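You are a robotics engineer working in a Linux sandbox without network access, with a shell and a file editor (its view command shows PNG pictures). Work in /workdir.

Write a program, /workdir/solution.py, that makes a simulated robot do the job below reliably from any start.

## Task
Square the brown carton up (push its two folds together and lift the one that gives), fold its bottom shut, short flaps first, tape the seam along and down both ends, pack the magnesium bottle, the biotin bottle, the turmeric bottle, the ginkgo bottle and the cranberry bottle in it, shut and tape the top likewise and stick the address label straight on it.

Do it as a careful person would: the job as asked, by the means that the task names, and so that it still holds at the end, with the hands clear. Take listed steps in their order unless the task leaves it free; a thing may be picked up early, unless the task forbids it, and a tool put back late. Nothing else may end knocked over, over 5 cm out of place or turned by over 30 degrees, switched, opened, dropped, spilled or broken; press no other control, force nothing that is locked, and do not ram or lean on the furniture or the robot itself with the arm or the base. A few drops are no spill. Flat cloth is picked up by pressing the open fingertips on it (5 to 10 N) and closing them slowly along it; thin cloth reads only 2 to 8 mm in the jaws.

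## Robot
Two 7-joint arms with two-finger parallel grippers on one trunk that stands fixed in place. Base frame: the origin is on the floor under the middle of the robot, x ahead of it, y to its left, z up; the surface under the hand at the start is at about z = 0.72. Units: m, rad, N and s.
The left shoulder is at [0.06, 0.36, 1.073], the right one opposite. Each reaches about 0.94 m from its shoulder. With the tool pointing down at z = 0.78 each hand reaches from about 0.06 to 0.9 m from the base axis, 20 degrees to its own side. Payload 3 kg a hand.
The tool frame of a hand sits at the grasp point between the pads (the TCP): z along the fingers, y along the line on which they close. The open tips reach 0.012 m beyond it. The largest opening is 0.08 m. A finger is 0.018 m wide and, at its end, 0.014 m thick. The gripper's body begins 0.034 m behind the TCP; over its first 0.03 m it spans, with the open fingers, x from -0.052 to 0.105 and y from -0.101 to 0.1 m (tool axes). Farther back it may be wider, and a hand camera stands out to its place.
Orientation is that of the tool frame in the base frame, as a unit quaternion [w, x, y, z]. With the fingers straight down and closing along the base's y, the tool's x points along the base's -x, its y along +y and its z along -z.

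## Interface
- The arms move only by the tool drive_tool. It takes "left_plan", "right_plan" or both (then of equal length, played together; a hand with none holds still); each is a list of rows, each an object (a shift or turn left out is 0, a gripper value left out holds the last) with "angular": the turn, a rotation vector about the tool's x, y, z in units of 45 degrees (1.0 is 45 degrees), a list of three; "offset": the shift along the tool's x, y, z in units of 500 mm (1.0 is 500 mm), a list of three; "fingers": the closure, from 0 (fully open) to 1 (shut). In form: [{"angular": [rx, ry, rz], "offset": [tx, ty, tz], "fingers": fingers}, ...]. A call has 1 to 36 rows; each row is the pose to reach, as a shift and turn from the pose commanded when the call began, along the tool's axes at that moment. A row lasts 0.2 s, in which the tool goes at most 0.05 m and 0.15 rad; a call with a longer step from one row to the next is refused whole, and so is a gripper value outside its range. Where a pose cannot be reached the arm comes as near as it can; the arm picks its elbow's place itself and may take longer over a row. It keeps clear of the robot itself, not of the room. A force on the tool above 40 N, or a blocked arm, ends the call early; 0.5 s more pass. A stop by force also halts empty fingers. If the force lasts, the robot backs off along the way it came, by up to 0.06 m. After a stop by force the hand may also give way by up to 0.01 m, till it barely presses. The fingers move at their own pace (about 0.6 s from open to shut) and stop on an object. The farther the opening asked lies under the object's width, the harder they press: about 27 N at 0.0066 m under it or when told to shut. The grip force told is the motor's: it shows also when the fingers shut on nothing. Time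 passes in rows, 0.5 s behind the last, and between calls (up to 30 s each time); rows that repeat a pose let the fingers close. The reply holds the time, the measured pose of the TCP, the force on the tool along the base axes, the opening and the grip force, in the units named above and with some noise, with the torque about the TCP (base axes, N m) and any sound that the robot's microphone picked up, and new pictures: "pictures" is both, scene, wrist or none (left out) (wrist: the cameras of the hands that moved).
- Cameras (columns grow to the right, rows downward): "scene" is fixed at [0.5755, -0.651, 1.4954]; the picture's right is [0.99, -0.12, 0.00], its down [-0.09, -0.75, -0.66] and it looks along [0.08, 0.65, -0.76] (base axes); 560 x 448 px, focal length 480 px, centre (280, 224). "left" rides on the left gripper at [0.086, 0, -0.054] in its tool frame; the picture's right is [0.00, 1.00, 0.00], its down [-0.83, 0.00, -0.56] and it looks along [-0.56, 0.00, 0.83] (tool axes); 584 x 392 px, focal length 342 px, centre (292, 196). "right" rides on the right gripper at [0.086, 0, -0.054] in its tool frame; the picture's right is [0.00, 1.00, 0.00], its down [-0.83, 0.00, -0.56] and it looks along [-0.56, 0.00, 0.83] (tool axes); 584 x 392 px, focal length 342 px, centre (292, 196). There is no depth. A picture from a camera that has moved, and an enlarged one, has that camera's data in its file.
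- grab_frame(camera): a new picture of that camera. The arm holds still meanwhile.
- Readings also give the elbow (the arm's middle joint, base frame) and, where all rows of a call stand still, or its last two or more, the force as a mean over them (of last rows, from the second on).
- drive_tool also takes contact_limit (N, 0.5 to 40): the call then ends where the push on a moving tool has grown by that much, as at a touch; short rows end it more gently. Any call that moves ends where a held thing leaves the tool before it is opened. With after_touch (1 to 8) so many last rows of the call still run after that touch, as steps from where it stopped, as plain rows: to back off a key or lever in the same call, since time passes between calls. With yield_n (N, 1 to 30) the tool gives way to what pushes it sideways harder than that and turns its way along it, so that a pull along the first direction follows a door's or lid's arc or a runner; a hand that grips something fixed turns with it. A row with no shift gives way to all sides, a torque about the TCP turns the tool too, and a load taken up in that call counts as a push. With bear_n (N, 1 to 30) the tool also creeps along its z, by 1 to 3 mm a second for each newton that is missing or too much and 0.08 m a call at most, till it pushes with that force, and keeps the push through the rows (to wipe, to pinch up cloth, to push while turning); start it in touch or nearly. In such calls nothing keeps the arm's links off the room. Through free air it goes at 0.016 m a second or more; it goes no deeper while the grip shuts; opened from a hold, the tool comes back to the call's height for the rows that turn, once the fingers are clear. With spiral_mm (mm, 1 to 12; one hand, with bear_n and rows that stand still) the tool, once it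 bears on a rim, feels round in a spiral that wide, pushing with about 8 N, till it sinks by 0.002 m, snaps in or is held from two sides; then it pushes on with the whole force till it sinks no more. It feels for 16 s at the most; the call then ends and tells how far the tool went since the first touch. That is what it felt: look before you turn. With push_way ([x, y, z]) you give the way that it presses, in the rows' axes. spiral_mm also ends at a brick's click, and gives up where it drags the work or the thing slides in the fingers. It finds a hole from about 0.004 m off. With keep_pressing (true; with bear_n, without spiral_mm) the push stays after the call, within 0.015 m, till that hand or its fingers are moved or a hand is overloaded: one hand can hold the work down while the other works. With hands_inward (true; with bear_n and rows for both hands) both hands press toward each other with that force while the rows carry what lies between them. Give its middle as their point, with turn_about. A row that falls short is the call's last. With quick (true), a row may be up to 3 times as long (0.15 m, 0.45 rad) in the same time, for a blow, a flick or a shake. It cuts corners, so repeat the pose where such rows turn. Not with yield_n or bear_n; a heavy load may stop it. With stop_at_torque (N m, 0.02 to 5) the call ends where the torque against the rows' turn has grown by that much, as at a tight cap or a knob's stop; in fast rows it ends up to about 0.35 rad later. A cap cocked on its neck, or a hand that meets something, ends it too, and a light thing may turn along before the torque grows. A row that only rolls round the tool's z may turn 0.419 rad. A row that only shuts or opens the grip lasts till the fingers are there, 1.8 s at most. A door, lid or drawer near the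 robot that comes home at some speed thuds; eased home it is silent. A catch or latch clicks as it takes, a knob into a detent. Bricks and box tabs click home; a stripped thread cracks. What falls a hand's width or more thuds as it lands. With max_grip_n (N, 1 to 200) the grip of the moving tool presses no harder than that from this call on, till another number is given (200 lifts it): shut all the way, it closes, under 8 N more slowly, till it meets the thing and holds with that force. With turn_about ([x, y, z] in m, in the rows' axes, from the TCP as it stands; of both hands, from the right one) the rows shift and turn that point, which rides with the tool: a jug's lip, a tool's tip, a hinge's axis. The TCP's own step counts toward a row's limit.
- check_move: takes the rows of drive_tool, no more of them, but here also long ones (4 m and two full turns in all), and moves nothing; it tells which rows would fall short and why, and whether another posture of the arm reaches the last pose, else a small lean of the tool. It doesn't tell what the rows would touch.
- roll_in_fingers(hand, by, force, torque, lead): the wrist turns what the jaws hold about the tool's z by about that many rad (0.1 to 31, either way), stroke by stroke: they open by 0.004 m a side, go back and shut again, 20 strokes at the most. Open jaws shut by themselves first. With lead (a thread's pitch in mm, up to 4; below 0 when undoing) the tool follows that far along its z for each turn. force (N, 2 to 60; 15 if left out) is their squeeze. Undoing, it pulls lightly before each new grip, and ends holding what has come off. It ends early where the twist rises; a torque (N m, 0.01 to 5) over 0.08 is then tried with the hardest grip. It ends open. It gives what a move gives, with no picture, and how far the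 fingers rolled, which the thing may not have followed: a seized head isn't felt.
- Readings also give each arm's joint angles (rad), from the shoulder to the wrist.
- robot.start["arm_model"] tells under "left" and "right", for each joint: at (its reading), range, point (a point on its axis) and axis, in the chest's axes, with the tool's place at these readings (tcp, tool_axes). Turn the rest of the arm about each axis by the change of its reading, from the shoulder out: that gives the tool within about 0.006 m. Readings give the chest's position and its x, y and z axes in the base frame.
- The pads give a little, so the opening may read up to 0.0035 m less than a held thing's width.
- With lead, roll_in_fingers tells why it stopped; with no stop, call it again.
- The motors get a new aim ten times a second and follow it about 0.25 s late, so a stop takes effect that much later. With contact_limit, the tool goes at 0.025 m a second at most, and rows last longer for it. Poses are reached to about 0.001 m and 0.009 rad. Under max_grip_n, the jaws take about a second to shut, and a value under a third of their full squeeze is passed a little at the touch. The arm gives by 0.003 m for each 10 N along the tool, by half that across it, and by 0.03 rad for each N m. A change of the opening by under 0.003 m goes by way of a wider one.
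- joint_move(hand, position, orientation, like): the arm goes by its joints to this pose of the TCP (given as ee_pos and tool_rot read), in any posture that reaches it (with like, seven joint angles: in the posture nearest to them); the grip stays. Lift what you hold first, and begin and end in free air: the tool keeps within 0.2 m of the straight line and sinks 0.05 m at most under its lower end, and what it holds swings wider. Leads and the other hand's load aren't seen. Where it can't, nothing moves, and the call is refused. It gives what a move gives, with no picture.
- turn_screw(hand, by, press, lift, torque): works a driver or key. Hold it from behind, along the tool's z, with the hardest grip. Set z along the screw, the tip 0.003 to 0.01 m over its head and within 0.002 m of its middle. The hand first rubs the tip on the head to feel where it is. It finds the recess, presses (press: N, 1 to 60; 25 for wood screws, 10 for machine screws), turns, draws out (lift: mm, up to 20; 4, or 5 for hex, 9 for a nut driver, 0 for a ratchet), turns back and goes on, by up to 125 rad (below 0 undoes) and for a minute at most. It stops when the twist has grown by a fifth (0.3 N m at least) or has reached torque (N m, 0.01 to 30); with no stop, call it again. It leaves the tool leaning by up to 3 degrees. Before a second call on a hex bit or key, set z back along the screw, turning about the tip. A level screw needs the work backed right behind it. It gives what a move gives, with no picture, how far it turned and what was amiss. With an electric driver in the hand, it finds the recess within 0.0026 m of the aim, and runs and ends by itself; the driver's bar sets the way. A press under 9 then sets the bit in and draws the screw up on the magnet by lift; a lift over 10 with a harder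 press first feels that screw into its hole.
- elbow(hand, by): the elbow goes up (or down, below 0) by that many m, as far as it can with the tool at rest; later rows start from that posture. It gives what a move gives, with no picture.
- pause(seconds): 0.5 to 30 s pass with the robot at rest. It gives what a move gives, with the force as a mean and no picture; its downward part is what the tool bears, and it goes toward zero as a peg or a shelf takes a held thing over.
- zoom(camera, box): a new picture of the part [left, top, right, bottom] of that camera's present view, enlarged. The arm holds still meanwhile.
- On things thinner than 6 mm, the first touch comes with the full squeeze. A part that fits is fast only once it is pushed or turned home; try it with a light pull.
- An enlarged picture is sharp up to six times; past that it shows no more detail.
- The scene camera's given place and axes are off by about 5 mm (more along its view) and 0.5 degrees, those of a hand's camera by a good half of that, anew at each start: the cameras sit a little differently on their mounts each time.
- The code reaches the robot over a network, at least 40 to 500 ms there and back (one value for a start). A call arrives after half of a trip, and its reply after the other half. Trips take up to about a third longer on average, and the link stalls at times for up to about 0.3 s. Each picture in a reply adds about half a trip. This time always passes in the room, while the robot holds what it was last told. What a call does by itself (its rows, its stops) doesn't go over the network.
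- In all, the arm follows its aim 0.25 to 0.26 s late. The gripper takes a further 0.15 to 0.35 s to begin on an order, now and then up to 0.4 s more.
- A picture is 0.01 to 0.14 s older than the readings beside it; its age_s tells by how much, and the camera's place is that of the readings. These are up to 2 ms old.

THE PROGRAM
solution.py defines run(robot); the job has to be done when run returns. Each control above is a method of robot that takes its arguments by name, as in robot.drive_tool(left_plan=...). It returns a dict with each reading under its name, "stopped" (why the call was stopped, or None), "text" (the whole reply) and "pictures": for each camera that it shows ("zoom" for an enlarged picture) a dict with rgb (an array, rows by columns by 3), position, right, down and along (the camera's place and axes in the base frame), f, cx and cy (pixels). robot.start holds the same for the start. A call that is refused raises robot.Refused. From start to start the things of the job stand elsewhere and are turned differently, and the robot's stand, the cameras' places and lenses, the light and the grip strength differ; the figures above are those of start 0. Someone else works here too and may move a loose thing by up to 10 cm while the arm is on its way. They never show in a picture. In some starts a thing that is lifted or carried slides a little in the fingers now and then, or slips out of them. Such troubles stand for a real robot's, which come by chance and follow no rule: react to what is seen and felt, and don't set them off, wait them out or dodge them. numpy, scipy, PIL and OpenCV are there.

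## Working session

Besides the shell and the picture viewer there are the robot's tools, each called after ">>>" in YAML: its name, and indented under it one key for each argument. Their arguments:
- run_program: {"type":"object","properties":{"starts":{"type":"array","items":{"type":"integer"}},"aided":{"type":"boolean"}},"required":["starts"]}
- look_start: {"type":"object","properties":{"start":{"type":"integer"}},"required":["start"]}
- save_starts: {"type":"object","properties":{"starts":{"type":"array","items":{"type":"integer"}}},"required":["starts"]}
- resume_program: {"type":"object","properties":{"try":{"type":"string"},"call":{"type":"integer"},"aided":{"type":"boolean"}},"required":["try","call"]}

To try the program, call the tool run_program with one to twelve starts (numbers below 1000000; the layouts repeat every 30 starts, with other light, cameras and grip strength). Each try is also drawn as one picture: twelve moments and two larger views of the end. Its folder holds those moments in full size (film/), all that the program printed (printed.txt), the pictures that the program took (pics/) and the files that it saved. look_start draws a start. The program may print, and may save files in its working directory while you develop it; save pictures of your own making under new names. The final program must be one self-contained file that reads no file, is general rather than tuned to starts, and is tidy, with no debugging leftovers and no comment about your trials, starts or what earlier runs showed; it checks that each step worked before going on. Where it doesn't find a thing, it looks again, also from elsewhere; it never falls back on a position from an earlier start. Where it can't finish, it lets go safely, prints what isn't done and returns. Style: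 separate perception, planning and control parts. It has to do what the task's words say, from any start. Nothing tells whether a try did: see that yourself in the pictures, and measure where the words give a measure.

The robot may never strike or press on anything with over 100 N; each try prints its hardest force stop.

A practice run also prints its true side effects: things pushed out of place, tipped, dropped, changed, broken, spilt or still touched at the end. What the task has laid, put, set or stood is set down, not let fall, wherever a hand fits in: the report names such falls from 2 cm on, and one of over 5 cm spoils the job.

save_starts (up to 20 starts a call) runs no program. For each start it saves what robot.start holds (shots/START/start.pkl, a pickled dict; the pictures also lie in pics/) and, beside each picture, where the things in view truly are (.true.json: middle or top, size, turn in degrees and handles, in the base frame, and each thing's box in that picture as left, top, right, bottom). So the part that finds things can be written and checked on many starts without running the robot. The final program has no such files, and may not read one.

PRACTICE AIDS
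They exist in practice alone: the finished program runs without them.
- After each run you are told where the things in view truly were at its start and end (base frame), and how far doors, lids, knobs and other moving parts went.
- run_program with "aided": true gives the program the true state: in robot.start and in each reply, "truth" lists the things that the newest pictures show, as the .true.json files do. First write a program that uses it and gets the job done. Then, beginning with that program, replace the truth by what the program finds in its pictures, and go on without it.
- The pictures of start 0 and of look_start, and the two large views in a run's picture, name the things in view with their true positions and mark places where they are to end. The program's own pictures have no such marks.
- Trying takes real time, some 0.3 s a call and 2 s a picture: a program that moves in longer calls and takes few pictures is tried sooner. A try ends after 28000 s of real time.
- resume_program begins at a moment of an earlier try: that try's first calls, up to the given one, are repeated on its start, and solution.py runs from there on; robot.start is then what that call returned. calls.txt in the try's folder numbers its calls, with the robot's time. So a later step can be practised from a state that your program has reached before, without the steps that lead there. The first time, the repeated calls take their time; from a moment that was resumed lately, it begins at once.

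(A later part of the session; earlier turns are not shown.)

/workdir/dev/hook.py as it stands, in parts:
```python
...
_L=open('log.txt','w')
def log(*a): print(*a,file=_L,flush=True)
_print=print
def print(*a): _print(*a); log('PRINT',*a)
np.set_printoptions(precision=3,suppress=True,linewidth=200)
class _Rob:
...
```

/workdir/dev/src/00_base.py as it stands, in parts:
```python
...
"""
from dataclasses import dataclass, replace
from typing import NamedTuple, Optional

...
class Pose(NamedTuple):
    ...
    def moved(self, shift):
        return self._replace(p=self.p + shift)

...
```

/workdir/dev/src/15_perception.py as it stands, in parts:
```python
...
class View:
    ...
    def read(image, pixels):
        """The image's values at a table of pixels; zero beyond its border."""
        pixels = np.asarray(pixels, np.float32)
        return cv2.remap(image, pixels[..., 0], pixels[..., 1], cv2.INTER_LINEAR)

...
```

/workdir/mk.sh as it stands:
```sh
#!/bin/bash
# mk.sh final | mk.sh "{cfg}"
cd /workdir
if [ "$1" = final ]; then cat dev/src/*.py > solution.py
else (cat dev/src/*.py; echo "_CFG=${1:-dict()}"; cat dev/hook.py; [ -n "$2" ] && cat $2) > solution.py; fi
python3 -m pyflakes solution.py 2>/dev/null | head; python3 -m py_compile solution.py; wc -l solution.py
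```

```bash
cd /workdir; cat dev/src/20_planning.py
```

```text
# ======================================================================================== planning
# These functions only compute poses of the hands. Most work in a frame of the carton.

HIGH, CARRY_HEIGHT, CARTON_FLOOR = 1.12, 0.95, TABLE + 0.0075
SHOULDER = {hand: vec(0.06, 0.36 * SIDE[hand]) for hand in HANDS}
CAMERA_IN_TOOL = Pose(vec(0.086, 0, -0.054), axes(vec(-0.56, 0, 0.83), Y))
ROLLER_IN_TOOL, ROLLER_RADIUS = vec(-0.1875, -0.031, 0.003), 0.012
GUN_GRIP = Pose(vec(-0.045, -0.017, 0.032), DOWN)

# Arm postures, as joint angles, for the kinds of work.
POSTURES = {
    "down": {"left": (0.3, 0.4, 0.2, 1.8, 0.0, 1.0, 0.5), "right": (0.0, 0.5, 0.0, 1.7, 0.0, 1.0, 0.0)},
    "from the side": {"left": (0.08, 0.46, 0.17, 1.82, 1.38, 1.12, 0.94), "right": (-0.65, 0.51, 0.53, 1.82, 0.99, 1.34, 0.93)},
    "against the sides": {"left": (0.04, 0.66, 0.41, 1.99, 1.78, 0.97, 0.0), "right": (-0.67, 0.64, 0.63, 2.17, 1.27, 1.1, 0.07)},
    "across": {"left": (0.46, 0.77, 0.43, 1.27, -0.32, 1.17, -0.66), "right": (-0.3, 0.7, 0.3, 1.6, 0.2, 1.0, -1.5)},
    "level pinch": {"left": (1.13, 1.08, 0.05, 1.74, -1.98, 1.49, 1.27)},
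    "upright pinch": {"left": (0.86, 0.77, 0.08, 1.86, -2.18, 1.31, -0.45)},
    "forward": {"left": (0.04, 0.8, 0.24, 1.6, -2.0, 0.4, 0.4)},
}


def pointing(heading, dip):
    """Fingers level at this heading, then dipped; the hand's camera is on top, and ahead once they point down."""
    return turn(Z, heading) @ turn(Y, dip) @ axes(X, Z)


def from_side(hand, dip):
    return pointing(-90 * SIDE[hand], dip)


def tip_at(point, R, gap=None, edge=0.0):
    """The pose that puts the fingers' end at a point: its edge on the camera's side (1) or the other one (-1)."""
    return Pose(point - R @ vec(0.009 * edge, 0, 0.012), R, gap)


def looking(eye, target):
    """The pose in which the hand's camera is at eye and looks at the target, with the fingers beyond it."""
    along = unit(target - eye)
    return (Pose(eye, axes(along, np.cross(Z, along))) @ CAMERA_IN_TOOL.inverse()).opened(0.08)


def carton_viewpoints(carton, wide):
    middle = carton_frame(carton).p
    back, out = (0.18, 0.33) if wide else (0.22, 0.22)
    height = (1.19 if carton["stance"] == UPSIDE_DOWN else 1.15) + 0.04 * wide
    return {hand: looking(vec(middle[0] - back, middle[1] + out * SIDE[hand], height), middle) for hand in HANDS}


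def side_viewpoint(hand, carton):
    middle = carton_frame(carton).p
    return looking(vec(0.44, middle[1] + 0.38 * SIDE[hand], 1.16), middle)


def seam_viewpoints(carton):
    """Poses, with their postures, from which the left camera sees the seam with its near and with its far end."""
    rim = rim_frame(carton)
    return [(looking(rim.point(vec(-0.27, 0.05, 0.24)), rim.point(vec(-0.03, 0, -0.02))), "down"),
            (rim @ Pose(vec(0.15, 0.04, 0.17), pointing(0, 72), 0.08), "across")]


def viewpoints(hand, near):
    """Places for a camera with what to look at: around the place where a thing was, then all over the table."""
    targets = [vec(near["x"], near["y"], TABLE)] if near else []
    targets += [vec(0.75, y * SIDE[hand], TABLE) for y in (0.38, 0.15, -0.05)]
    return [(vec(min(target[0] - 0.22, 0.64), target[1] + aside, 1.1), target) for target in targets for aside in (0.1, -0.1)]


def within(frame, path):
    return [frame @ pose for pose in path]


def half_turned(carton):
    """The same standing carton, described from its other end."""
    flaps = dict(zip(FLAPS, (carton[name] for name in FLAPS[2:] + FLAPS[:2])))
    return {**carton, **flaps, "yaw": wrap(carton["yaw"] + 180)}


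def astray(thing, goal, reach, angle):
    return np.hypot(thing["x"] - goal["x"], thing["y"] - goal["y"]) > reach or abs(wrap(thing["yaw"] - goal["yaw"])) > angle


def carry_frames(carton, goal, lift=0.0, count=12):
    """Frames of the carton on its way to the goal frame, its lowest corner so far above the table."""
    start = carton_frame(carton)
    corners, spin = start.local(np.vstack(carton_shape(carton))), rotation_between(start.R, goal.R)
    frames = []
    for k in np.linspace(0, 1, count + 1):
        frame = Pose(start.p + k * (goal.p - start.p), start.R @ Rotation.from_rotvec(k * spin).as_matrix())
        frames.append(frame.moved((TABLE + lift - frame.point(corners)[:, 2].min()) * Z))
    return frames + [goal]


def flap_pinch(carton, goal):
    """In the carton's frame: the left hand pinching the more upright long flap, to slide the carton to the goal."""
    name = min(HANDS, key=lambda flap: abs(carton[flap]))
    out, z = on_flap(carton[name], 0.059, SIDE_WALL, 0)
    midway = carton["yaw"] + wrap(goal["yaw"] - carton["yaw"]) / 2
    heading = min((0, 180), key=lambda turned: abs(wrap(turned + midway - 80)))
    return Pose(vec(0, SIDE[name] * out, WALL / 2 + z), pointing(heading, 90), 0.03)


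# ------------------------------------------------------------------------------- room on the table

def flat_spot(table_edge, bottles):
    """Where the flat carton is squared up: its bottom flaps out over the table's edge, clear of the bottles."""
    x = table_edge + 0.083
    nearest = min([place["y"] for place in bottles.values() if place["x"] < x + 0.17], default=1.0)
    return {"x": x, "y": min(-0.1, nearest - 0.215), "yaw": 0.0}


def standing_spot(table_edge, bottles, stance, folded):
    """Where the squared carton stands: across for folding its bottom in, lengthwise for all that follows."""
    nearest = min([place["y"] for place in bottles.values() if place["x"] < table_edge + 0.24], default=1.0)
    y = min(-0.122, nearest - 0.19)
    if stance == UPRIGHT:
        return {"x": table_edge + 0.083, "y": y, "yaw": 0.0}
    return {"x": table_edge + 0.112, "y": y, "yaw": 0.0} if folded else {"x": table_edge + 0.134, "y": y, "yaw": -90.0}


def in_the_way(place):
    """Whether a bottle stands where the carton will be handled, or too far off to be packed from there."""
    return place["y"] < 0.06 or np.linalg.norm(vec(place["x"], place["y"]) - SHOULDER["left"]) > 0.81


def bottle_spot(others, bare, table_edge):
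    """A place on the bare table, to the left of the carton, that is well away from the other bottles."""
    x, y = np.meshgrid(MAP_X, MAP_Y, indexing="ij")
    room = np.min([np.hypot(x - place["x"], y - place["y"]) for place in others] + [np.full(x.shape, 0.1)], axis=0)
    fitting = (x > table_edge + 0.045) & (x < 0.78) & (y > 0.11) & (y < 0.28)
    return best_place((fitting * (room + 0.05 * bare))[None])[0]


def gun_spot(gun, carton, goal):
    """The nearest place at which the tape gun is clear of the flat carton's way and of the fingers at its fold."""
    outline = np.vstack([ring(GUN_ROLL_RADIUS, GUN_ROLL, 24), patch((-0.155, 0), (0.0, 0.0))]) @ np.eye(2, 3)
    frames = [place_of({name: carton[name] + k * (goal[name] - carton[name]) for name in goal}) for k in (0.4, 0.6, 0.8, 1)]

    def clear(place):
        for frame in frames:
            x, y, _ = frame.local(place_of(place).point(outline)).T
            if np.any((np.abs(x) < 0.14) & (y > -0.265) | (np.abs(x) < 0.04) & (y > -0.3)):
                return False
        return True

    shifts = sorted(patch((0, 0.08), (-0.08, 0), 0.005), key=np.linalg.norm)
    places = [{**gun, "x": gun["x"] + dx, "y": gun["y"] + dy} for dx, dy in shifts]
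    return next((place for place in places if clear(place)), places[-1])


# ------------------------------------------------------------------------------------ squaring up
# In the place of the lying carton: the middle of the wall on the table, z from the table's top.

def left_fold_pose(y, z, lean):
    return tip_at(vec(0, y, z), pointing(-90, 90 - lean), 0.0, 1)


def right_fold_pose(y, z, lean):
    return tip_at(vec(0, y, z), pointing(90, 90 - lean), 0.0, 1)


def folds_at(corner, left_fold, force):
    """The fingertips at both folds with the carton opened so far, squeezing with about this force."""
    lean = np.interp(corner, (20, 50), (7, 28))
    height = max(0.0037, 0.018 * sin(lean) + 0.0015)
    left = left_fold - 0.5 * (height - 0.0037) * cos(corner) / sin(corner) - 0.0006 * force
    right = left_fold - LENGTH - WIDTH * cos(corner) + 0.0006 * force
    return left_fold_pose(left, height, lean), right_fold_pose(right, 0.0075 + WIDTH * sin(corner), 10)


def overbend_pose(corner):
    """The right fingertip on the rising wall."""
    radius, sag = np.interp(corner, (90, 110), (WIDTH, 0.135)), np.interp(corner, (90, 110), (0.015, 0))
    return right_fold_pose(-LENGTH / 2 - radius * cos(corner) - CARD * sin(corner),
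                           CARD + radius * sin(corner) - CARD * cos(corner) - sag, 0)


LYING_PINCH = Pose(vec(-0.112, -0.034, 0.002), axes(X, Y))


# --------------------------------------------------------------------------------------- the flaps
# In the rim's frame.

def on_flap(angle, radius, wall, proud=CARD):
    """How far out from the middle and how high a point of a flap's outer face is."""
    return wall - radius * sin(angle) + proud * cos(angle), radius * cos(angle) + proud * sin(angle)


def pinch_fold(hand, deep):
    """Fold a short flap down with one finger and, holding it, draw the far long flap over it with the other.

    The carton stands across, and the frame's x points to that long flap. The light carton stays where it is because
    the long flap is squeezed toward the finger that presses. A deep fold needs the flap to lean inward already.
    Gives the ways in, down, shut and out.
    """
    side = SIDE[hand]
    inset = 0.092 if deep else 0.056

    def pose(out, z, roll=30, gap=0.08):
        R = turn(Y, -roll) @ from_side(hand, 14)
        return tip_at(vec(SIDE_WALL - inset, side * out, z), R, gap, -1).moved((gap / 2 + 0.014) * vec(cos(roll), 0, sin(roll)))

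    arc = [on_flap(angle, 0.033, END_WALL) for angle in np.linspace(0, 90, 10)]
    out, low = END_WALL - 0.033, -0.0095
    if deep:
        stages = [(30, 0.076), (30, 0.072), (30, 0.068), (30, 0.064), (30, 0.06), (29, 0.056), (28, 0.052), (26, 0.048),
                  (24, 0.044)] + [(roll, 0.04) for roll in range(21, -1, -3)]
    else:
        stages = [(30, gap) for gap in np.arange(0.076, 0.015, -0.004)]
    shut = [pose(out, low, *stage) for stage in stages + stages[-2:2:-1]]
    return ([pose(arc[0][0] + back, arc[0][1] - SHORT_DROP) for back in (0.05, 0.015)],
            [pose(y, z - SHORT_DROP) for y, z in arc] + [pose(out, low)], shut,
            [pose(out, 0.008, gap=0.064), pose(END_WALL + 0.04, 0.008, gap=0.064)])


def long_flap_push(hand, angle):
    """Both fingertips of a hand against a standing long flap."""
    out, z = on_flap(angle, 0.048, SIDE_WALL)
    return tip_at(vec(0, SIDE[hand] * (out + 0.018 * max(0, sin(30 - angle))), z), from_side(hand, 30), 0.07, -1)


def long_flap_spread(hand, angle):
    """The shut fingers inside a long flap that is bent outward so far."""
    side = SIDE[hand]
    R = pointing(90 * side, 90 + np.interp(angle, (40, 70), (15, 0)))
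    return tip_at(vec(0, side * (WIDTH / 2 + 0.058 * sin(angle)), 0.058 * cos(angle)), R, 0.0, np.clip((90 - angle) / 17, -1, 1))


def long_flap_lift(hand, angle, x, gap):
    """The fingertips under a long flap that lies spread, and behind it as it is brought up and over."""
    R = from_side(hand, np.interp(angle, (-90, 0, 60), (20, 25, 35)))
    normal = vec(0, SIDE[hand] * cos(angle), sin(angle))
    out, z = on_flap(angle, 0.055, SIDE_WALL, CARD + 0.009 * abs(R[:, 0] @ normal))
    return tip_at(vec(x, SIDE[hand] * out, z), R, gap)


def short_flap_push(hand, end, angle, gap, radius):
    """The hand's finger behind the short flap at the far (1) or near (-1) end."""
    out, z = on_flap(angle, np.interp(angle, (30, 90), (0.06, radius)), END_WALL)
    return tip_at(vec(end * out + max(gap / 2, 0.014), SIDE[hand] * 0.04, z - SHORT_DROP), from_side(hand, 40), gap, -1)


def seam_hold(x, y, z):
    """The left hand astride the seam, a finger on each long flap."""
    return tip_at(vec(x, y, z), pointing(180, 110), 0.08, 1)


def seam_sweep(angle):
    """The left hand bringing the left long flap down with its left finger, to end astride the seam."""
    out, z = on_flap(angle, np.interp(angle, (0, 90), (0.055, 0.037)), SIDE_WALL)
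    return seam_hold(-0.05, out - 0.04, z)


def side_hold(z):
    """The left hand on the left long flap, out of the tape's way."""
    return tip_at(vec(0, 0.058, z), from_side("left", 25), 0.08, -1)


def side_squeeze(hand, clearance):
    """In the frame of the carton upside down: fingertips on a long wall, placed for tipping it over."""
    point = vec(-0.06, SIDE[hand] * (WIDTH / 2 + CARD + clearance), 0.029)
    return tip_at(point, turn(Y, -40) @ from_side(hand, 12), 0.04, 1)


# ------------------------------------------------------------------------------------------ taping
# In the frame of the lid's middle, seen in its plane of x and z.

def gun_pose(x, z, slant):
    """The roller at this point, the gun hanging straight down or slanted with its handle toward the robot."""
    R = turn(Y, -slant) @ np.column_stack([Z, X, Y])
    return Pose(vec(x, 0, z) - R @ ROLLER_IN_TOOL, R)


class TapePoint(NamedTuple):
    """The roller's middle, the direction (from x toward z) in which the carton bears it, the gun's slant, the force."""
    x: float
    z: float
    bearing: float
    slant: float
    force: float

    @property
    def normal(self):
        return vec(cos(self.bearing), 0, sin(self.bearing))

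    @property
    def give(self):
        """How far the arm yields there for each newton."""
        lever = np.linalg.norm(np.cross(gun_pose(0, 0, self.slant).p, self.normal))
        return 0.00025 + 0.022 * lever ** 2


def tape_path():
    """Up the far wall and onto the seam; then along the seam and down the near wall."""
    end, r, k = LENGTH / 2 + CARD, ROLLER_RADIUS, 0.004

    def corner(x, bearings, slant):
        return [TapePoint(x + (r + k) * cos(b), -k + (r + k) * sin(b), b, slant, 5.5) for b in bearings]

    first = ([TapePoint(end + r, z, 0, 0, 5.5) for z in (-0.048, -0.048, -0.048, -0.036, -0.024, -0.012, -k)]
             + corner(end - k, (20, 40, 60, 80), 0) + [TapePoint(x, r, 90, 0, 7) for x in (0.098, 0.09, 0.075, 0.06, 0.045)])
    second = ([TapePoint(x, r, 90, np.interp(-x, (-0.045, 0.09), (0, 70)), 7) for x in np.linspace(0.045, -0.1, 9)]
              + corner(k - end, (100, 120, 140, 160, 180), 70)
              + [TapePoint(-end - r, z, 180, 70, 5.5) for z in (-0.01, -0.02, -0.03, -0.04, -0.05)])
    return first, second


# ------------------------------------------------------------------------------- bottles and label

# Places in the carton, in the order of packing: x, y, the hand's turn, and its lean away from the short flap.
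PACKING = {"magnesium": (0.0, 0.0, -45, 0), "biotin": (0.05, -0.028, 0, 8), "turmeric": (0.05, 0.029, 0, 8),
           "ginkgo": (-0.05, -0.029, -180, 8), "cranberry": (-0.05, 0.029, -180, 8)}


def cap_grip(bottle, place, R):
    return Pose(vec(place["x"], place["y"], TABLE + bottle.height - 0.001), R)


def reaching(place):
    """How the left hand is turned to take a bottle from above; for a far one it points outward, camera up."""
    dx, dy = vec(place["x"], place["y"]) - SHOULDER["left"]
    distance = np.hypot(dx, dy)
    if distance < 0.78:
        return DOWN
    return pointing(np.degrees(np.arctan2(dy, dx)), np.interp(distance, (0.78, 0.83, 0.87), (80, 68, 58)))


def label_hand(dip):
    """Fingers pointing ahead and dipped, one above the other."""
    return axes(vec(cos(dip), 0, -sin(dip)), Y)


def label_pinch(label):
    """The pads close on the label's free end, in a plane through the line where it leaves the feeder."""
    R = label_hand(32)
    bend = vec(0.038 - LABEL_LENGTH / 2, 0, 0)
    return place_of(label, label["z"]) @ Pose(bend - 0.034 * R[:, 2], R, 0.05)


def label_lay(slope, dip):
    """In the lid's frame: the label's far end rests on the lid and the label rises from there to the fingers."""
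    R = label_hand(dip)
    return Pose(vec(0.05 - 0.075 * cos(slope), -0.03, 0.075 * sin(slope)) - 0.034 * R[:, 2], R)
```

```bash
cd /workdir; cat dev/src/30_control.py
```

```text
# ========================================================================================= control


class Trouble(Exception):
    """A move did not go as planned; the step may be tried again."""


class GiveUp(Exception):
    """The job cannot be finished."""


class Arms:
    """Drives the two arms along poses given in the base frame."""

    def __init__(self, robot):
        self.robot = robot
        self.reply = robot.start
        self.aim = {hand: self.pose(hand) for hand in HANDS}

    def pose(self, hand):
        w, x, y, z = self.reply[hand + "_tool_rot"]
        return Pose(np.array(self.reply[hand + "_ee_pos"], float), Rotation.from_quat([x, y, z, w]).as_matrix())

    def gap(self, hand):
        return self.reply[hand + "_finger_gap"]

    def force(self, hand):
        return np.array(self.reply.get(hand + "_mean force", self.reply[hand + "_wrist_force"]), float)

    def heard(self, sound):
        return any("heard" in line and sound in line for line in self.reply["text"].splitlines())

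    def move(self, step=0.04, swing=0.12, **arguments):
        """Lead one hand or both through their waypoints, in rows of at most step m and swing rad.

        Tells whether a touch that was asked for (contact_limit) ended the move.
        """
        ways = {hand: arguments.pop(hand) for hand in HANDS if hand in arguments}
        ways = {hand: [way] if isinstance(way, Pose) else list(way) for hand, way in ways.items()}
        rows = {hand: [] for hand in ways}
        here = dict(self.aim)
        for goals in zip(*ways.values()):
            legs = {hand: (here[hand], goal, rotation_between(here[hand].R, goal.R)) for hand, goal in zip(ways, goals)}
            count = max(max(np.linalg.norm(goal.p - start.p) / step, np.linalg.norm(spin) / swing)
                        for start, goal, spin in legs.values())
            count = max(1, int(np.ceil(count - 1e-6)))
            for hand, (start, goal, spin) in legs.items():
                rows[hand] += [Pose(start.p + k * (goal.p - start.p),
                                    start.R @ Rotation.from_rotvec(k * spin).as_matrix(), goal.gap)
                               for k in np.arange(1, count + 1) / count]
                here[hand] = goal
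        total = len(next(iter(rows.values())))
        return any(self._drive({hand: row[i:i + 36] for hand, row in rows.items()}, arguments)
                   for i in range(0, total, 36))

    def _drive(self, rows, options):
        plans = {hand + "_plan": [self._row(hand, pose) for pose in poses] for hand, poses in rows.items()}
        self.reply = self.robot.drive_tool(**plans, **options)
        stopped = self.reply["stopped"]
        short = [hand for hand in rows if hand + " hand out of reach" in self.reply["text"]]
        for hand, poses in rows.items():
            led_astray = stopped or hand in short or "bear_n" in options
            self.aim[hand] = self.pose(hand) if led_astray else poses[-1].opened(None)
        if stopped:
            if "contact_limit" in options and "as much as was asked" in stopped:
                return True
            raise Trouble(stopped)
        for hand in short:
            if np.linalg.norm(self.aim[hand].p - rows[hand][-1].p) > 0.015:
                raise Trouble(f"the {hand} hand does not reach its goal")
        return False

    def _row(self, hand, pose):
        start = self.aim[hand]
        row = {"offset": (start.local(pose.p) / 0.5).tolist(),
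               "angular": (rotation_between(start.R, pose.R) / (np.pi / 4)).tolist()}
        if pose.gap is not None:
            row["fingers"] = float(np.clip(1 - pose.gap / 0.08, 0, 1))
        return row

    def shift(self, hand, shift, **options):
        return self.move(**{hand: self.aim[hand].moved(shift)}, **options)

    def grip(self, hand, gap, **options):
        self.move(**{hand: self.aim[hand].opened(gap)}, **options)
        return self.gap(hand)

    def press(self, hand, force, rows=5):
        """Bear straight down with this force and keep doing so while the other hand works."""
        here = self.aim[hand]
        self.move(**{hand: [here] * rows}, bear_n=force, push_way=(-Z @ here.R).tolist(), keep_pressing=True)

    def weigh(self, hand, seconds=0.6):
        self.reply = self.robot.pause(seconds=seconds)
        return self.force(hand)

    def settle(self, **goals):
        """Go to these poses and take out what the arms miss them by; gives what had to be added to each."""
        self.move(**goals, step=0.005)
        for _ in range(2):
            self.move(**{hand: self.aim[hand].moved(0.7 * (goal.p - self.pose(hand).p)) for hand, goal in goals.items()})
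        return {hand: self.aim[hand].p - goal.p for hand, goal in goals.items()}

    def rise(self, height):
        """Lift the hands that are lower than this."""
        low = {hand: pose.at_height(height) for hand, pose in self.aim.items() if pose.p[2] < height - 0.005}
        if low:
            self.move(**low)

    def repose(self, hand, pose, posture):
        """Go to a pose in free air by the joints, ending near the named posture."""
        x, y, z, w = Rotation.from_matrix(pose.R).as_quat().tolist()
        try:
            self.reply = self.robot.joint_move(hand=hand, position=pose.p.tolist(), orientation=[w, x, y, z],
                                               like=list(POSTURES[posture][hand]))
        except self.robot.Refused as refusal:
            raise Trouble(str(refusal)) from refusal
        self.aim[hand] = self.pose(hand)

    def picture(self, hand):
        return self.robot.grab_frame(camera=hand)["pictures"][hand]
```

```bash
cd /workdir; cat dev/src/40_job.py
```

```text
# ========================================================================================= the job


class Job:
    """Looks at the carton, does the step that its state calls for, and looks again to see what came of it."""
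    TRIES = 4

    def __init__(self, robot):
        self.arms = Arms(robot)
        self.cameras = {hand: Camera(hand) for hand in HANDS}
        self.carton = None
        self.expected = []
        self.table_edge = None
        self.bare_table = None
        self.bottles = {}
        self.gun = self.gun_home = self.label = None
        self.in_hand = dict.fromkeys(HANDS)
        self.sealed = set()
        self.packed = []
        self.labelled = False
        self.tries = {}

    def run(self):
        self.survey()
        self.work()

    def work(self):
        while True:
            try:
                self.look()
                step = self.next_step()
                if step is None:
                    return
                self.tries[step.__name__] = self.tries.get(step.__name__, 0) + 1
                if self.tries[step.__name__] > self.TRIES + 5 * (step == self.pack):
                    raise GiveUp(f"the step '{step.__name__.replace('_', ' ')}' does not succeed")
                step()
            except Trouble as trouble:
                print("Trying again:", trouble)
                self.tries["trouble"] = self.tries.get("trouble", 0) + 1
                if self.tries["trouble"] > 12:
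                    raise GiveUp(str(trouble)) from trouble
                self.back_off()

    def next_step(self):
        carton = self.carton
        less, more = sorted((carton["left"], carton["right"]))
        if carton["stance"] == LYING:
            if any(in_the_way(place) for place in self.bottles.values()):
                return self.make_room
            opened = carton["corner"] > 12
            if astray(carton, self.spot(), 0.009 + 0.025 * opened, 3 + 2 * opened) or carton["x"] > self.table_edge + 0.094:
                return self.draw_near
            return self.square_up if opened else self.push_folds
        if carton["stance"] == UPSIDE_DOWN:
            if "bottom" in self.sealed:
                return self.tip_over
            if less > 30:
                return self.seal
            if astray(carton, self.spot(), 0.025, 8):
                return self.slide
            return self.fold_bottom_in if more < 38 else self.fold_bottom_shut
        if carton["stance"] == ON_END:
            return self.stand_upright
        if "top" in self.sealed:
            return None if self.labelled else self.stick_label
        if len(self.packed) < len(BOTTLES):
            if more > -70:
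                return self.slide if not self.packed and more > -20 and astray(carton, self.spot(), 0.012, 5) else self.spread_flaps
            return self.pack
        return self.seal if less > 30 else self.shut_top

    def spot(self):
        """Where the carton belongs for the work that is due."""
        carton = self.carton
        if carton["stance"] == LYING:
            return flat_spot(self.table_edge, self.bottles)
        return standing_spot(self.table_edge, self.bottles, carton["stance"], max(carton["left"], carton["right"]) >= 38)

    # ------------------------------------------------------------------------------------- looking

    def view(self, hand):
        hands = {name: self.arms.pose(name).opened(self.arms.gap(name)) for name in HANDS}
        return View(self.arms.picture(hand), self.cameras[hand], hands)

    def views_from(self, **poses):
        self.arms.move(**poses)
        return [self.view(hand) for hand in poses]

    def seek(self, name, find, hand, near):
        """Look for a thing from one place after another, beginning where it is thought to be."""
        views = []
        for eye, target in viewpoints(hand, near):
            views = views[-1:] + self.views_from(**{hand: looking(eye, target)})
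            found = find(views) if len(views) > 1 else None
            if found:
                return found
        raise GiveUp(f"the {name} is nowhere to be seen")

    def survey(self):
        front = self.views_from(left=Pose(vec(0.52, 0.1, 1.08), DOWN, 0.08), right=Pose(vec(0.5, -0.24, 1.08), DOWN, 0.08))
        above = self.views_from(left=Pose(vec(0.7, 0.1, 1.07), pointing(90, 90)), right=Pose(vec(0.7, -0.4, 1.07), pointing(-90, 90)))
        carton = find_flat_carton(front) or find_flat_carton(above)
        if carton is None:
            raise GiveUp("the flat carton is nowhere to be seen")
        self.carton = calibrate(self.cameras, carton, front + above)
        left = front[:1] + self.views_from(left=Pose(vec(0.7, 0.32, 1.05), pointing(90, 90)))
        self.table_edge = find_table_edge(above + left[1:])
        self.bare_table = bare_table(left)
        self.label = find_label(left, LABEL_ON_FEEDER, np.arange(-60, 61, 4))
        self.gun = self.gun_home = find_gun([front[1], above[1]]) or self.seek("tape gun", find_gun, "right", None)
        for bottle in BOTTLES:
            self.bottles[bottle.name] = find_bottle(left, bottle) or self.seek_bottle(bottle, None)

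    def seek_bottle(self, bottle, near):
        return self.seek(bottle.name + " bottle", lambda views: find_bottle(views, bottle), "left", near)

    def look(self):
        """Find the carton anew with both cameras, from a second pair of places if the first leaves doubt."""
        guesses = self.expected + [self.carton]
        self.arms.rise(HIGH - 0.04)
        for wide in (False, True):
            poses = carton_viewpoints(guesses[0], wide)
            for hand, pose in poses.items():
                self.come(hand, pose, "down")
            if self.recognise(self.views_from(**poses), guesses):
                self.expected = []
                return
        raise Trouble("the carton cannot be made out")

    def recognise(self, views, guesses):
        carton, support = track_carton(views, guesses)
        if support > 0.6:
            standing = carton["stance"] in (UPSIDE_DOWN, UPRIGHT)
            self.carton = half_turned(carton) if standing and abs(wrap(carton["yaw"] + 45)) > 90 else carton
        return support > 0.6

    def glance(self, *hands):
        """Bring the carton's state up to date from where these hands are; tells how far it has moved."""
        before = self.carton
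        if not self.recognise([self.view(hand) for hand in hands], self.expected + [before]):
            raise Trouble("the carton cannot be made out")
        self.expected = []
        return np.hypot(self.carton["x"] - before["x"], self.carton["y"] - before["y"])

    def expect(self, **changes):
        self.expected.insert(0, {**self.carton, **changes})

    # -------------------------------------------------------------------------------------- moving

    def come(self, hand, pose, posture):
        """Bring a hand through the free air to a pose, by its joints if it has to turn far."""
        arms = self.arms
        if np.linalg.norm(rotation_between(arms.aim[hand].R, pose.R)) > 0.9:
            arms.repose(hand, pose.at_height(max(pose.p[2], HIGH - 0.04)), posture)
        arms.move(**{hand: [pose.at_height(max(pose.p[2], arms.aim[hand].p[2])), pose]})

    def stand_by(self, hand):
        """Take a hand out of the other's way, to where its camera sees the carton."""
        self.come(hand, side_viewpoint(hand, self.carton), "down")

    def back_off(self):
        """Put down or let go of what is held, and take the hands up and away."""
        arms = self.arms
        for hand in HANDS[::-1]:
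            for action in (self.unload, self.withdraw):
                try:
                    action(hand)
                except Trouble as trouble:
                    print("While backing off:", trouble)
        arms.rise(HIGH - 0.04)

    def unload(self, hand):
        held = self.in_hand[hand]
        if held and self.arms.gap(hand) > 0.012:
            self.arms.shift(hand, 0.02 * Z)
            if held == "gun":
                self.arms.move(right=self.arms.aim[hand].at_height(1.17))
                self.put_gun(self.gun)
            else:
                self.arms.move(left=self.arms.aim[hand].at_height(CARRY_HEIGHT))
                self.put_bottle(held.moved(0.0 * Z))
        self.in_hand[hand] = None

    def withdraw(self, hand):
        arms = self.arms
        here = arms.aim[hand]
        if here.p[2] < HIGH - 0.06:
            if 0.001 < arms.gap(hand) < 0.02:
                arms.grip(hand, 0.03)
            arms.move(**{hand: here.moved(-0.06 * here.R[:, 2])}, step=0.02)

    def pinch(self, pose, posture, approach=0.05):
        """Close the left fingers on a flap."""
        self.come("left", pose.moved(-approach * pose.R[:, 2]), posture)
        self.arms.move(left=pose, step=0.02)
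        if not 0.001 < self.arms.grip("left", 0.0) < 0.006:
            raise Trouble("the fingers did not catch the flap")

    def let_go_of_flap(self):
        if self.arms.gap("left") < 0.001:
            raise Trouble("the flap has slipped from the fingers")
        self.arms.grip("left", 0.03)
        self.arms.shift("left", 0.07 * Z)

    def carry_by_flap(self, goal, lift=0.0):
        """Bring the pinched carton into the goal's stance and place."""
        grip = carton_frame(self.carton).inverse() @ self.arms.aim["left"]
        self.expected = [goal]
        self.arms.move(left=[frame @ grip for frame in carry_frames(self.carton, carton_frame(goal), lift)], step=0.02)
        self.let_go_of_flap()

    # ---------------------------------------------------------------------------------- squaring up

    def make_room(self):
        self.stand_by("right")
        for bottle in BOTTLES:
            if in_the_way(self.bottles[bottle.name]):
                self.move_bottle_aside(bottle)

    def draw_near(self):
        """Drag the lying carton to the table's edge under two fingertips."""
        arms, goal = self.arms, self.spot()
        aside = gun_spot(self.gun, self.carton, goal)
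        if astray(self.gun, aside, 0.002, 1):
            self.stand_by("left")
            self.take_gun()
            self.put_gun(aside)
            return
        corner = self.carton["corner"]
        touch = tip_at(vec(0, -WIDTH * cos(corner) * (0.5 if corner < 12 else 1), 2 * CARD + WIDTH * sin(corner)), DOWN, 0.08)
        start = place_of(self.carton) @ touch
        self.stand_by("left")
        self.come("right", start.moved(0.03 * Z), "down")
        arms.move(right=start.moved(0.002 * Z), step=0.01)
        arms.move(right=[arms.aim["right"]] * 5, bear_n=6)
        self.expect(**goal)
        arms.move(right=(place_of(goal) @ touch).at_height(arms.aim["right"].p[2]), step=0.01, swing=0.05, bear_n=6)
        arms.shift("right", 0.05 * Z)

    def push_folds(self):
        """Push the two folds together, lift the one that gives, and open the carton till it stays partly open."""
        arms, place = self.arms, place_of(self.carton)
        left, right = LENGTH / 2, -LENGTH / 2 - WIDTH
        starts = {"left": place @ left_fold_pose(left + 0.005, 0.0037, 7), "right": place @ right_fold_pose(right - 0.005, 0.009, 10)}
        for hand, pose in starts.items():
            self.come(hand, pose.at_height(0.95), "down")
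        arms.move(**{hand: pose.moved(0.02 * Z) for hand, pose in starts.items()})
        trim = arms.settle(**starts)
        across = place.R[:, 1]

        def squeeze(inward, lift=0.0):
            arms.move(left=starts["left"].moved(trim["left"] - inward * across),
                      right=starts["right"].moved(trim["right"] + inward * across + lift * Z))
            return (arms.force("left") - arms.force("right")) @ across / 2, (arms.pose("left").p - arms.pose("right").p) @ across

        for inward in np.arange(0.004, 0.015, 0.0012):
            force, span = squeeze(inward)
            if force > 7:
                break
        else:
            raise Trouble("the fingers did not meet the folds")
        for more, lift in ((0.0015, 0.01), (0.003, 0.02), (0.005, 0.02), (0.007, 0.02), (0.009, 0.022)):
            if span - squeeze(inward + more, lift)[1] > 0.0027:
                break
        if span - (arms.pose("left").p - arms.pose("right").p) @ across < 0.0015:
            raise Trouble("the fold did not rise")
        fold = place.local(arms.pose("left").point(vec(0.009, 0, 0.012)))[1]
        path = [folds_at(corner, fold - 0.0004 * (corner - 15), np.interp(corner, (20, 30, 50), (8, 5.5, 3.5)))
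                for corner in range(20, 51, 5)]
        self.expect(corner=19.0, y=self.carton["y"] - 0.014)
        arms.move(**{hand: [(place @ poses[i]).moved(trim[hand]) for poses in path] for i, hand in enumerate(HANDS)},
                  step=0.005, swing=0.03)
        lowered = place @ right_fold_pose(fold - 0.014 - LENGTH - WIDTH * cos(18), CARD + WIDTH * sin(18), 10)
        arms.move(right=lowered, step=0.008)
        arms.move(left=arms.aim["left"].moved(0.005 * across + 0.15 * Z), right=lowered.moved(-0.015 * across))

    def square_up(self):
        """Holding the carton by a flap, bend it past square till it springs back to square; then stand it up."""
        arms, place = self.arms, place_of(self.carton)
        self.stand_by("right")
        self.pinch((place @ LYING_PINCH).opened(0.03), "level pinch", 0.065)
        for _ in range(3):
            corner = self.carton["corner"]
            if corner > 82:
                break
            start = place @ overbend_pose(corner - 1)
            self.come("right", start.moved(-0.02 * place.R[:, 1]), "down")
            self.expect(corner=86.0)
            forth = [place @ overbend_pose(angle) for angle in np.linspace(corner, 136.5, 16)]
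            back = [place @ overbend_pose(angle) for angle in np.linspace(136.5, 70, 8)]
            arms.move(right=forth + forth[-1:] * 5 + back, step=0.02)
            arms.shift("right", -0.03 * place.R[:, 1] + 0.15 * Z)
            self.stand_by("right")
            self.glance("right")
            place = place_of(self.carton)
        if self.carton["corner"] < 78:
            raise Trouble("the carton does not stay square")
        spot = standing_spot(self.table_edge, self.bottles, UPSIDE_DOWN, False)
        self.carry_by_flap(new_carton(UPSIDE_DOWN, **spot, corner=self.carton["corner"]))

    def slide(self):
        """Turn and shift the standing carton by an upright flap."""
        goal = {**self.carton, **self.spot()}
        if goal["left"] >= 38 and self.carton["yaw"] < -45:
            goal["yaw"] = -180.0
        self.stand_by("right")
        self.pinch(carton_frame(self.carton) @ flap_pinch(self.carton, goal), "across")
        self.carry_by_flap(goal, 0.003)

    # ---------------------------------------------------------------------------------- the bottom

    def fold_bottom_in(self):
        """Fold the short flaps down, and a long one over them far enough to keep them there."""
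        arms, deep = self.arms, self.carton["left"] > 20
        frame = rim_frame(self.carton) @ level(0, 0, 0, 90)
< truncated lines 317-347 >
... -0.0125, -0.0015):
            arms.move(**{hand: frame @ side_squeeze(hand, clearance) for hand in HANDS}, step=0.004)
            if (arms.force("left") - arms.force("right")) @ frame.R[:, 1] / 2 > 8:
                break
        else:
            raise Trouble("the hands did not meet the carton")
        self.expected = [goal]
        frames = carry_frames(self.carton, carton_frame(goal) @ Pose(np.zeros(3), turn(Y, 180)), 0.01)
        arms.move(**{hand: [way @ side_squeeze(hand, clearance) for way in frames[:-1]] for hand in HANDS}, step=0.02)
        arms.move(**{hand: [frames[-1] @ side_squeeze(hand, c) for c in (clearance, 0.004, 0.025)] for hand in HANDS}, step=0.005)

    def stand_upright(self):
        frame = carton_frame(self.carton)
        self.stand_by("right")
        self.pinch(frame @ Pose(vec(0, SIDE_WALL, WALL / 2 + 0.064), pointing(0, 90), 0.04), "upright pinch")
        self.carry_by_flap(new_carton(UPRIGHT, self.table_edge + 0.135, -0.146, 0.0, self.carton["corner"]))

    # -------------------------------------------------------------------------------------- taping

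    def take_gun(self):
        arms = self.arms
        for _ in range(4):
            believed = self.gun
            grip = place_of(believed) @ GUN_GRIP
            self.come("right", grip.moved(0.05 * grip.R[:, 0] + 0.21 * Z).opened(0.08), "down")
            self.gun = find_gun([self.view("right")]) or self.seek("tape gun", find_gun, "right", believed)
            if not astray(self.gun, believed, 0.015, 6):
                break
        grip = place_of(self.gun) @ GUN_GRIP
        arms.move(right=[grip.moved(0.08 * Z).opened(0.05), grip.moved(0.025 * Z)])
        arms.settle(right=grip)
        if abs(arms.grip("right", 0.0) - 0.022) > 0.004:
            arms.grip("right", 0.05)
            raise Trouble("the fingers did not catch the tape gun's handle")
        self.in_hand["right"] = "gun"
        arms.shift("right", 0.04 * Z, step=0.02)

    def put_gun(self, place):
        arms, grip = self.arms, place_of(place) @ GUN_GRIP
        if arms.aim["right"].R[2, 2] > -0.9:
            arms.move(right=[Pose(vec(0.5, -0.4, 1.1), gun_pose(0, 0, 90).R), Pose(vec(0.6, -0.43, 1.0), DOWN), grip.moved(0.08 * Z)])
        arms.move(right=[grip.moved(0.04 * Z), grip.moved(0.012 * Z)])
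        arms.move(right=grip.moved(-0.008 * Z), step=0.004, contact_limit=3)
        arms.grip("right", 0.05)
        self.in_hand["right"], self.gun = None, place
        arms.shift("right", 0.1 * Z)

    def seal(self):
        """Press the two leaning long flaps down and tape them."""
        rim = rim_frame(self.carton)
        self.come("right", Pose(vec(0.55, -0.42, HIGH - 0.04), DOWN), "down")
        self.come("left", rim @ seam_hold(-0.045, 0, 0.065), "down")
        self.arms.move(left=rim @ seam_hold(-0.045, 0, -0.003), step=0.006)
        self.arms.press("left", 16)
        self.tape()

    def tape(self):
        """With the left hand holding the flaps shut, run the gun up the far end, along the seam and down the near end."""
        arms = self.arms
        end = "bottom" if self.carton["stance"] == UPSIDE_DOWN else "top"
        self.expect(**dict.fromkeys(FLAPS, 90.0))
        self.stand_by("right")
        self.glance("right")
        lid = rim_frame(self.carton).moved(CARD / 2 * Z)
        self.take_gun()
        first, second = tape_path()
        start = first[0]
        above = lid @ gun_pose(start.x + 0.028, 0.08, 0)
        arms.move(right=[arms.aim["right"]._replace(p=vec(0.68, -0.45, above.p[2] - 0.07)),
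                         Pose(vec(0.7, -0.4, above.p[2] - 0.03), pointing(90, 90)), above.moved(vec(-0.015, -0.16, 0))])
        arms.move(right=[lid @ gun_pose(start.x + out, z, 0) for out, z in ((0.028, 0.03), (0.028, start.z), (0.014, start.z))])
        weight = arms.weigh("right", 1.0)
        miss = lid.local(arms.pose("right").point(ROLLER_IN_TOOL)) - lid.local(arms.aim["right"].point(ROLLER_IN_TOOL))
        if not arms.move(right=lid @ gun_pose(start.x - 0.014, start.z, 0), step=0.003, contact_limit=2.5):
            raise Trouble("the tape gun did not meet the carton")
        trim = vec(lid.local(arms.pose("right").point(ROLLER_IN_TOOL))[0] - start.x, 0, 0) - miss
        trim = self.roll_along(lid, first, trim, weight)
        here = arms.aim["left"]
        arms.move(left=[here.moved(0.04 * Z), here.moved(vec(-0.01, 0.1, 0.07)),
                        Pose(here.p + vec(-0.01, 0.14, 0.07), pointing(-120, 60)), lid @ side_hold(0.04), lid @ side_hold(0.004)])
        arms.press("left", 20, 8)
        self.roll_along(lid, second, trim, weight)
        away = second[-1].x
        arms.move(right=[lid @ gun_pose(away - out, z, slant) for out, z, slant in ((0.038, -0.05, 65), (0.068, 0, 60), (0.068, 0.1, 40))],
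                  step=0.01)
        arms.shift("left", vec(0, 0.05, 0.08))
        self.put_gun(self.gun_home if end == "top" else self.gun)
        self.inspect_tape(end)

    def roll_along(self, lid, path, trim, weight):
        """Lead the roller along the path, trimming its place by the force with which the carton bears it."""
        for point in path:
            sunk = trim - point.give * point.force * point.normal
            self.arms.move(right=(lid @ gun_pose(point.x, point.z, point.slant)).moved(lid.R @ sunk), step=0.008, swing=0.06)
            force = (self.arms.force("right") - weight) @ lid.R @ point.normal
            trim = trim + point.normal * np.clip(0.5 * point.give * (force - point.force), -0.002, 0.002)
        return trim

    def inspect_tape(self, end):
        self.arms.rise(HIGH - 0.04)
        self.stand_by("right")
        views = []
        for pose, posture in seam_viewpoints(self.carton):
            self.come("left", pose, posture)
            views.append(self.view("left"))
        if self.recognise(views, [self.carton]) and min(self.carton[flap] for flap in HANDS) > 80:
            bare = bare_parts_of_seam(views, self.carton)
            if bare:
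                print(f"The {end} has no tape " + " and ".join(bare))
            else:
                self.sealed.add(end)

    # ------------------------------------------------------------------------------------- packing

    def spread_flaps(self):
        """Bend the long top flaps outward till they stay level, out of the hand's way."""
        arms, rim = self.arms, rim_frame(self.carton)
        first = {hand: -self.carton[hand] - 14 for hand in HANDS}
        ways = {hand: [rim @ long_flap_spread(hand, angle) for angle in (*np.linspace(first[hand], 168, 14), 148, 128, 108, 88, 70)]
                for hand in HANDS}
        for hand in HANDS:
            self.come(hand, ways[hand][0].moved(vec(0, 0.1 * SIDE[hand], 0.1)), "across")
        arms.move(**{hand: [way[0].moved(0.05 * Z), way[0]] for hand, way in ways.items()})
        self.expect(left=-92.0, right=-92.0)
        arms.move(**ways, step=0.007)

    def take_bottle(self, bottle, orient):
        """Grip a bottle by its cap and lift it; orient tells how to turn the hand for a place."""
        arms = self.arms
        for _ in range(4):
            believed = self.bottles[bottle.name]
            grip = cap_grip(bottle, believed, orient(believed))
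            self.come("left", grip.moved(0.1 * Z).opened(0.08), "down")
            place = find_bottle([self.view("left")], bottle) or self.seek_bottle(bottle, believed)
            self.bottles[bottle.name] = place
            if not astray(place, believed, 0.012, 1):
                break
        grip = cap_grip(bottle, place, grip.R)
        arms.move(left=grip.moved(0.03 * Z).opened(bottle.cap_width + 0.022))
        arms.move(left=grip, step=0.01)
        if abs(arms.grip("left", 0.0) - bottle.cap_width + 0.001) > 0.003:
            arms.grip("left", 0.07)
            raise Trouble(f"the fingers did not catch the {bottle.name} bottle")
        self.in_hand["left"] = grip
        arms.move(left=grip.at_height(CARRY_HEIGHT), step=0.025)

    def put_bottle(self, pose):
        arms = self.arms
        arms.move(left=[pose.at_height(CARRY_HEIGHT), pose.moved(0.012 * Z)], step=0.03)
        arms.move(left=pose.moved(-0.008 * Z), step=0.004, contact_limit=3)
        arms.grip("left", arms.gap("left") + 0.007)
        self.in_hand["left"] = None
        arms.move(left=arms.aim["left"].at_height(CARRY_HEIGHT))

    def move_bottle_aside(self, bottle):
        others = [place for name, place in self.bottles.items() if name != bottle.name]
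        spot = bottle_spot(others, self.bare_table, self.table_edge)
        self.take_bottle(bottle, reaching)
        self.put_bottle(cap_grip(bottle, spot, self.arms.aim["left"].R))
        self.bottles[bottle.name] = spot

    def pack(self):
        arms = self.arms
        self.stand_by("right")
        for bottle in BOTTLES:
            if bottle.name in self.packed:
                continue
            x, y, yaw, lean = PACKING[bottle.name]
            held = turn(Y, -lean) @ DOWN
            self.take_bottle(bottle, lambda place: held)
            rim = rim_frame(self.carton)
            arms.move(left=Pose(rim.point(vec(0, 0.2, 0)), turn(Z, yaw / 2) @ held).at_height(CARRY_HEIGHT))
            arms.move(left=arms.aim["left"]._replace(R=rim.R @ turn(Z, yaw) @ held))
            self.glance("right")
            rim = rim_frame(self.carton)
            slot = (rim @ Pose(vec(x, y, 0), turn(Z, yaw) @ held)).at_height(CARTON_FLOOR + bottle.height - 0.001)
            self.put_bottle(slot)
            self.packed.append(bottle.name)
            del self.bottles[bottle.name]
            arms.move(left=[Pose(rim.point(vec(0, 0.2, 0)), R).at_height(CARRY_HEIGHT) for R in (turn(Z, yaw / 2) @ DOWN, DOWN)])

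    # ------------------------------------------------------------------------------------- the top

    def shut_top(self):
        """Fold the short flaps down and the long ones over them; one hand always presses, so the carton stays put."""
        arms, carton, rim = self.arms, self.carton, rim_frame(self.carton)

        def bring_over(hand, x, gap):
            way = [rim @ long_flap_lift(hand, angle, x, gap) for angle in np.linspace(carton[hand] - 12, 86, 20)]
            outside = way[0].moved(0.038 * SIDE[hand] * rim.R[:, 1])
            arms.move(**{hand: [arms.aim[hand].moved(vec(0, 0.03 * SIDE[hand], 0.04)), outside.moved(0.07 * Z), outside, way[0]]})
            arms.move(**{hand: way}, step=0.01)

        def fold_short(hand, end, gap, radius):
            way = [rim @ short_flap_push(hand, end, angle, gap, radius) for angle in np.linspace(-15, 92, 13)]
            arms.move(**{hand: [arms.aim[hand].at_height(way[0].p[2] + 0.05), way[0].moved(0.05 * Z), way[0]]})
            arms.move(**{hand: way}, step=0.008)
            arms.press(hand, 14)

        for hand in HANDS:
            self.come(hand, rim @ Pose(vec(0, 0.17 * SIDE[hand], 0.12), from_side(hand, 40), 0.0), "from the side")
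        self.expect(far=88.0, near=88.0, right=45.0, left=13.0)
        if carton["right"] < 20:
            hold = rim @ tip_at(vec(-0.02, 0.066, 0), from_side("left", 40), 0.04, -1)
            arms.move(left=[hold.moved(0.05 * Z), hold])
            arms.press("left", 14)
            fold_short("right", 1, 0.0, 0.05)
            fold_short("left", -1, 0.08, 0.066)
        bring_over("right", 0.085, 0.0)
        arms.press("right", 14)
        if carton["left"] < 0:
            bring_over("left", -0.03, 0.06)
            arms.move(left=[rim @ long_flap_lift("left", angle, -0.03, 0.06) for angle in (75, 55, 35, 15, -5)], step=0.015)
        way = [rim @ seam_sweep(angle) for angle in np.linspace(-10, 86, 11)]
        arms.move(left=[arms.aim["left"].moved(vec(-0.02, 0.03, 0.07)), Pose(way[0].p + vec(-0.02, 0.04, 0.09), pointing(-120, 60)),
                        way[0].moved(0.06 * Z), way[0]])
        arms.move(left=way, step=0.01)
        arms.press("left", 20)
        arms.move(right=[arms.aim["right"].moved(vec(0, -0.04, 0.05)), arms.aim["right"]._replace(p=vec(0.64, -0.38, HIGH - 0.04))])
        self.expected = []
        self.tape()

    def stick_label(self):
        arms, lid = self.arms, rim_frame(self.carton).moved(CARD / 2 * Z)

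        def on_lid():
            return find_label([self.view("right")], lid.p[2], self.carton["yaw"] + np.arange(-88, 90, 4))

        self.stand_by("right")
        label = on_lid()
        if label is None:
            self.label = self.seek("label", lambda views: find_label(views, LABEL_ON_FEEDER, np.arange(-60, 61, 4)), "left", self.label)
            pinch, feeder = label_pinch(self.label), place_of(self.label)
            self.come("left", pinch.moved(-0.07 * pinch.R[:, 2]), "forward")
            arms.move(left=pinch, step=0.02)
            arms.grip("left", 0.0)
            arms.move(left=[arms.aim["left"].moved(feeder.R @ vec(-back, 0, up))
                            for back, up in ((0.02, 0.005), (0.06, 0.015), (0.11, 0.03), (0.14, 0.08))], step=0.01)
            way = [lid @ label_lay(*angles) for angles in ((52, 32), (45, 34), (35, 37), (25, 40), (15, 44), (7, 48), (1, 48))]
            arms.move(left=[arms.aim["left"].at_height(0.99), way[0].at_height(0.99), way[0].moved(0.03 * Z)], step=0.03)
            arms.move(left=way, step=0.01)
            arms.grip("left", 0.012)
            arms.shift("left", lid.R @ vec(-0.05, 0, 0.005), step=0.005)
            arms.shift("left", lid.R @ vec(-0.03, 0, 0.15))
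            self.stand_by("left")
            label = on_lid()
            if label is None:
                raise Trouble("the label is not on the lid")
        self.stand_by("left")
        sheet = place_of(label, label["z"])
        dabs = [sheet @ tip_at(vec(x, y, 0.002), DOWN, 0.0) for x in (0.0, 0.04, -0.04) for y in (-0.018, 0.018)]
        self.come("right", dabs[0].moved(0.02 * Z), "down")
        for dab in dabs:
            arms.move(right=[arms.aim["right"].at_height(dab.p[2] + 0.012), dab.moved(0.012 * Z), dab], step=0.02)
            arms.move(right=[dab] * 7, bear_n=10)
        arms.shift("right", 0.1 * Z)
        self.labelled = True

    def undone(self):
        """The parts of the job that are not known to be done."""
        parts = [("squaring the carton", self.carton is not None and self.carton["stance"] != LYING),
                 ("shutting and taping the bottom", "bottom" in self.sealed),
                 *((f"packing the {bottle.name} bottle", bottle.name in self.packed) for bottle in BOTTLES),
                 ("shutting and taping the top", "top" in self.sealed), ("sticking the label on", self.labelled)]
        return [name for name, done in parts if not done]


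def run(robot):
    job = Job(robot)
    try:
        job.run()
    except (GiveUp, Trouble) as reason:
        print("Giving up:", reason)
        job.back_off()
    undone = job.undone()
    print("Not done: " + "; ".join(undone) if undone else "The carton is packed, taped and labelled.")
```

```bash
cd /workdir; sed -n 312,350p dev/src/40_job.py; python3 - <<'E'
s=open('dev/hook.py').read()
s=s.replace("def log(*a): print(*a,file=_L,flush=True)\n_print=print\n","_print=print\ndef log(*a): _print(*a,file=_L,flush=True)\n")
open('dev/hook.py','w').write(s)
s=open('dev/src/00_base.py').read()
s=s.replace("from dataclasses import dataclass, replace\n","")
open('dev/src/00_base.py','w').write(s)
s=open('dev/src/40_job.py').read()
s=s.replace("held.moved(0.0 * Z)","held")
open('dev/src/40_job.py','w').write(s)
E
./mk.sh "dict(maxtries=2,maxtrouble=0)"
```

```text
    def fold_bottom_in(self):
        """Fold the short flaps down, and a long one over them far enough to keep them there."""
        arms, deep = self.arms, self.carton["left"] > 20
        frame = rim_frame(self.carton) @ level(0, 0, 0, 90)
        ways = {hand: [within(frame, part) for part in pinch_fold(hand, deep)] for hand in HANDS}
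        for hand in HANDS:
            self.come(hand, ways[hand][0][0].moved(0.06 * SIDE[hand] * Y), "from the side")
        self.expect(far=85.0, near=85.0, left=45.0 if deep else 28.0)
        for part, step in enumerate((0.02, 0.006, 0.04, 0.01)):
            arms.move(**{hand: ways[hand][part] for hand in HANDS}, step=step)
            if part == 1 and min(arms.force(hand)[2] for hand in HANDS) < 3:
                raise Trouble("a short flap is not under the finger")

    def fold_bottom_shut(self):
        """Press the leaning long flap down, which pins the carton, and fold the other one over."""
        arms, rim = self.arms, rim_frame(self.carton)
        second, first = sorted(HANDS, key=self.carton.get)
        angles = {first: (20, 45, 62, 80, 97, 97, 97, 97, 95, 75, 55, 35, 15),
                  second: (-15, 0, 5, 5, 0, 30, 60, 80, 95, 75, 55, 35, 15)}
        ways = {hand: [rim @ long_flap_push(hand, angle) for angle in angles[hand]] for hand in HANDS}
        for hand in HANDS:
            self.come(hand, ways[hand][0].moved(vec(0, 0.05 * SIDE[hand], 0.03)), "from the side")
        arms.move(**{hand: way[0] for hand, way in ways.items()})
        self.expect(**{first: 52.0, second: 44.0})
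        arms.move(**ways, step=0.006)
        arms.move(**{hand: arms.aim[hand].moved(vec(0, 0.03 * SIDE[hand], 0.06)) for hand in HANDS})

    def tip_over(self):
        """Take the carton between both hands and lay it on its end, the open top toward the robot."""
        arms, frame = self.arms, carton_frame(self.carton)
        goal = new_carton(ON_END, self.table_edge + 0.148, -0.18, 0.0, 180 - self.carton["corner"])
        for hand in HANDS:
            self.come(hand, (frame @ side_squeeze(hand, 0.03)).moved(0.05 * Z), "against the sides")
        arms.move(**{hand: frame @ side_squeeze(hand, 0.015) for hand in HANDS})
        for clearance in np.arange(-0.003, -0.0125, -0.0015):
            arms.move(**{hand: frame @ side_squeeze(hand, clearance) for hand in HANDS}, step=0.004)
            if (arms.force("left") - arms.force("right")) @ frame.R[:, 1] / 2 > 8:
                break
1740 solution.py
```

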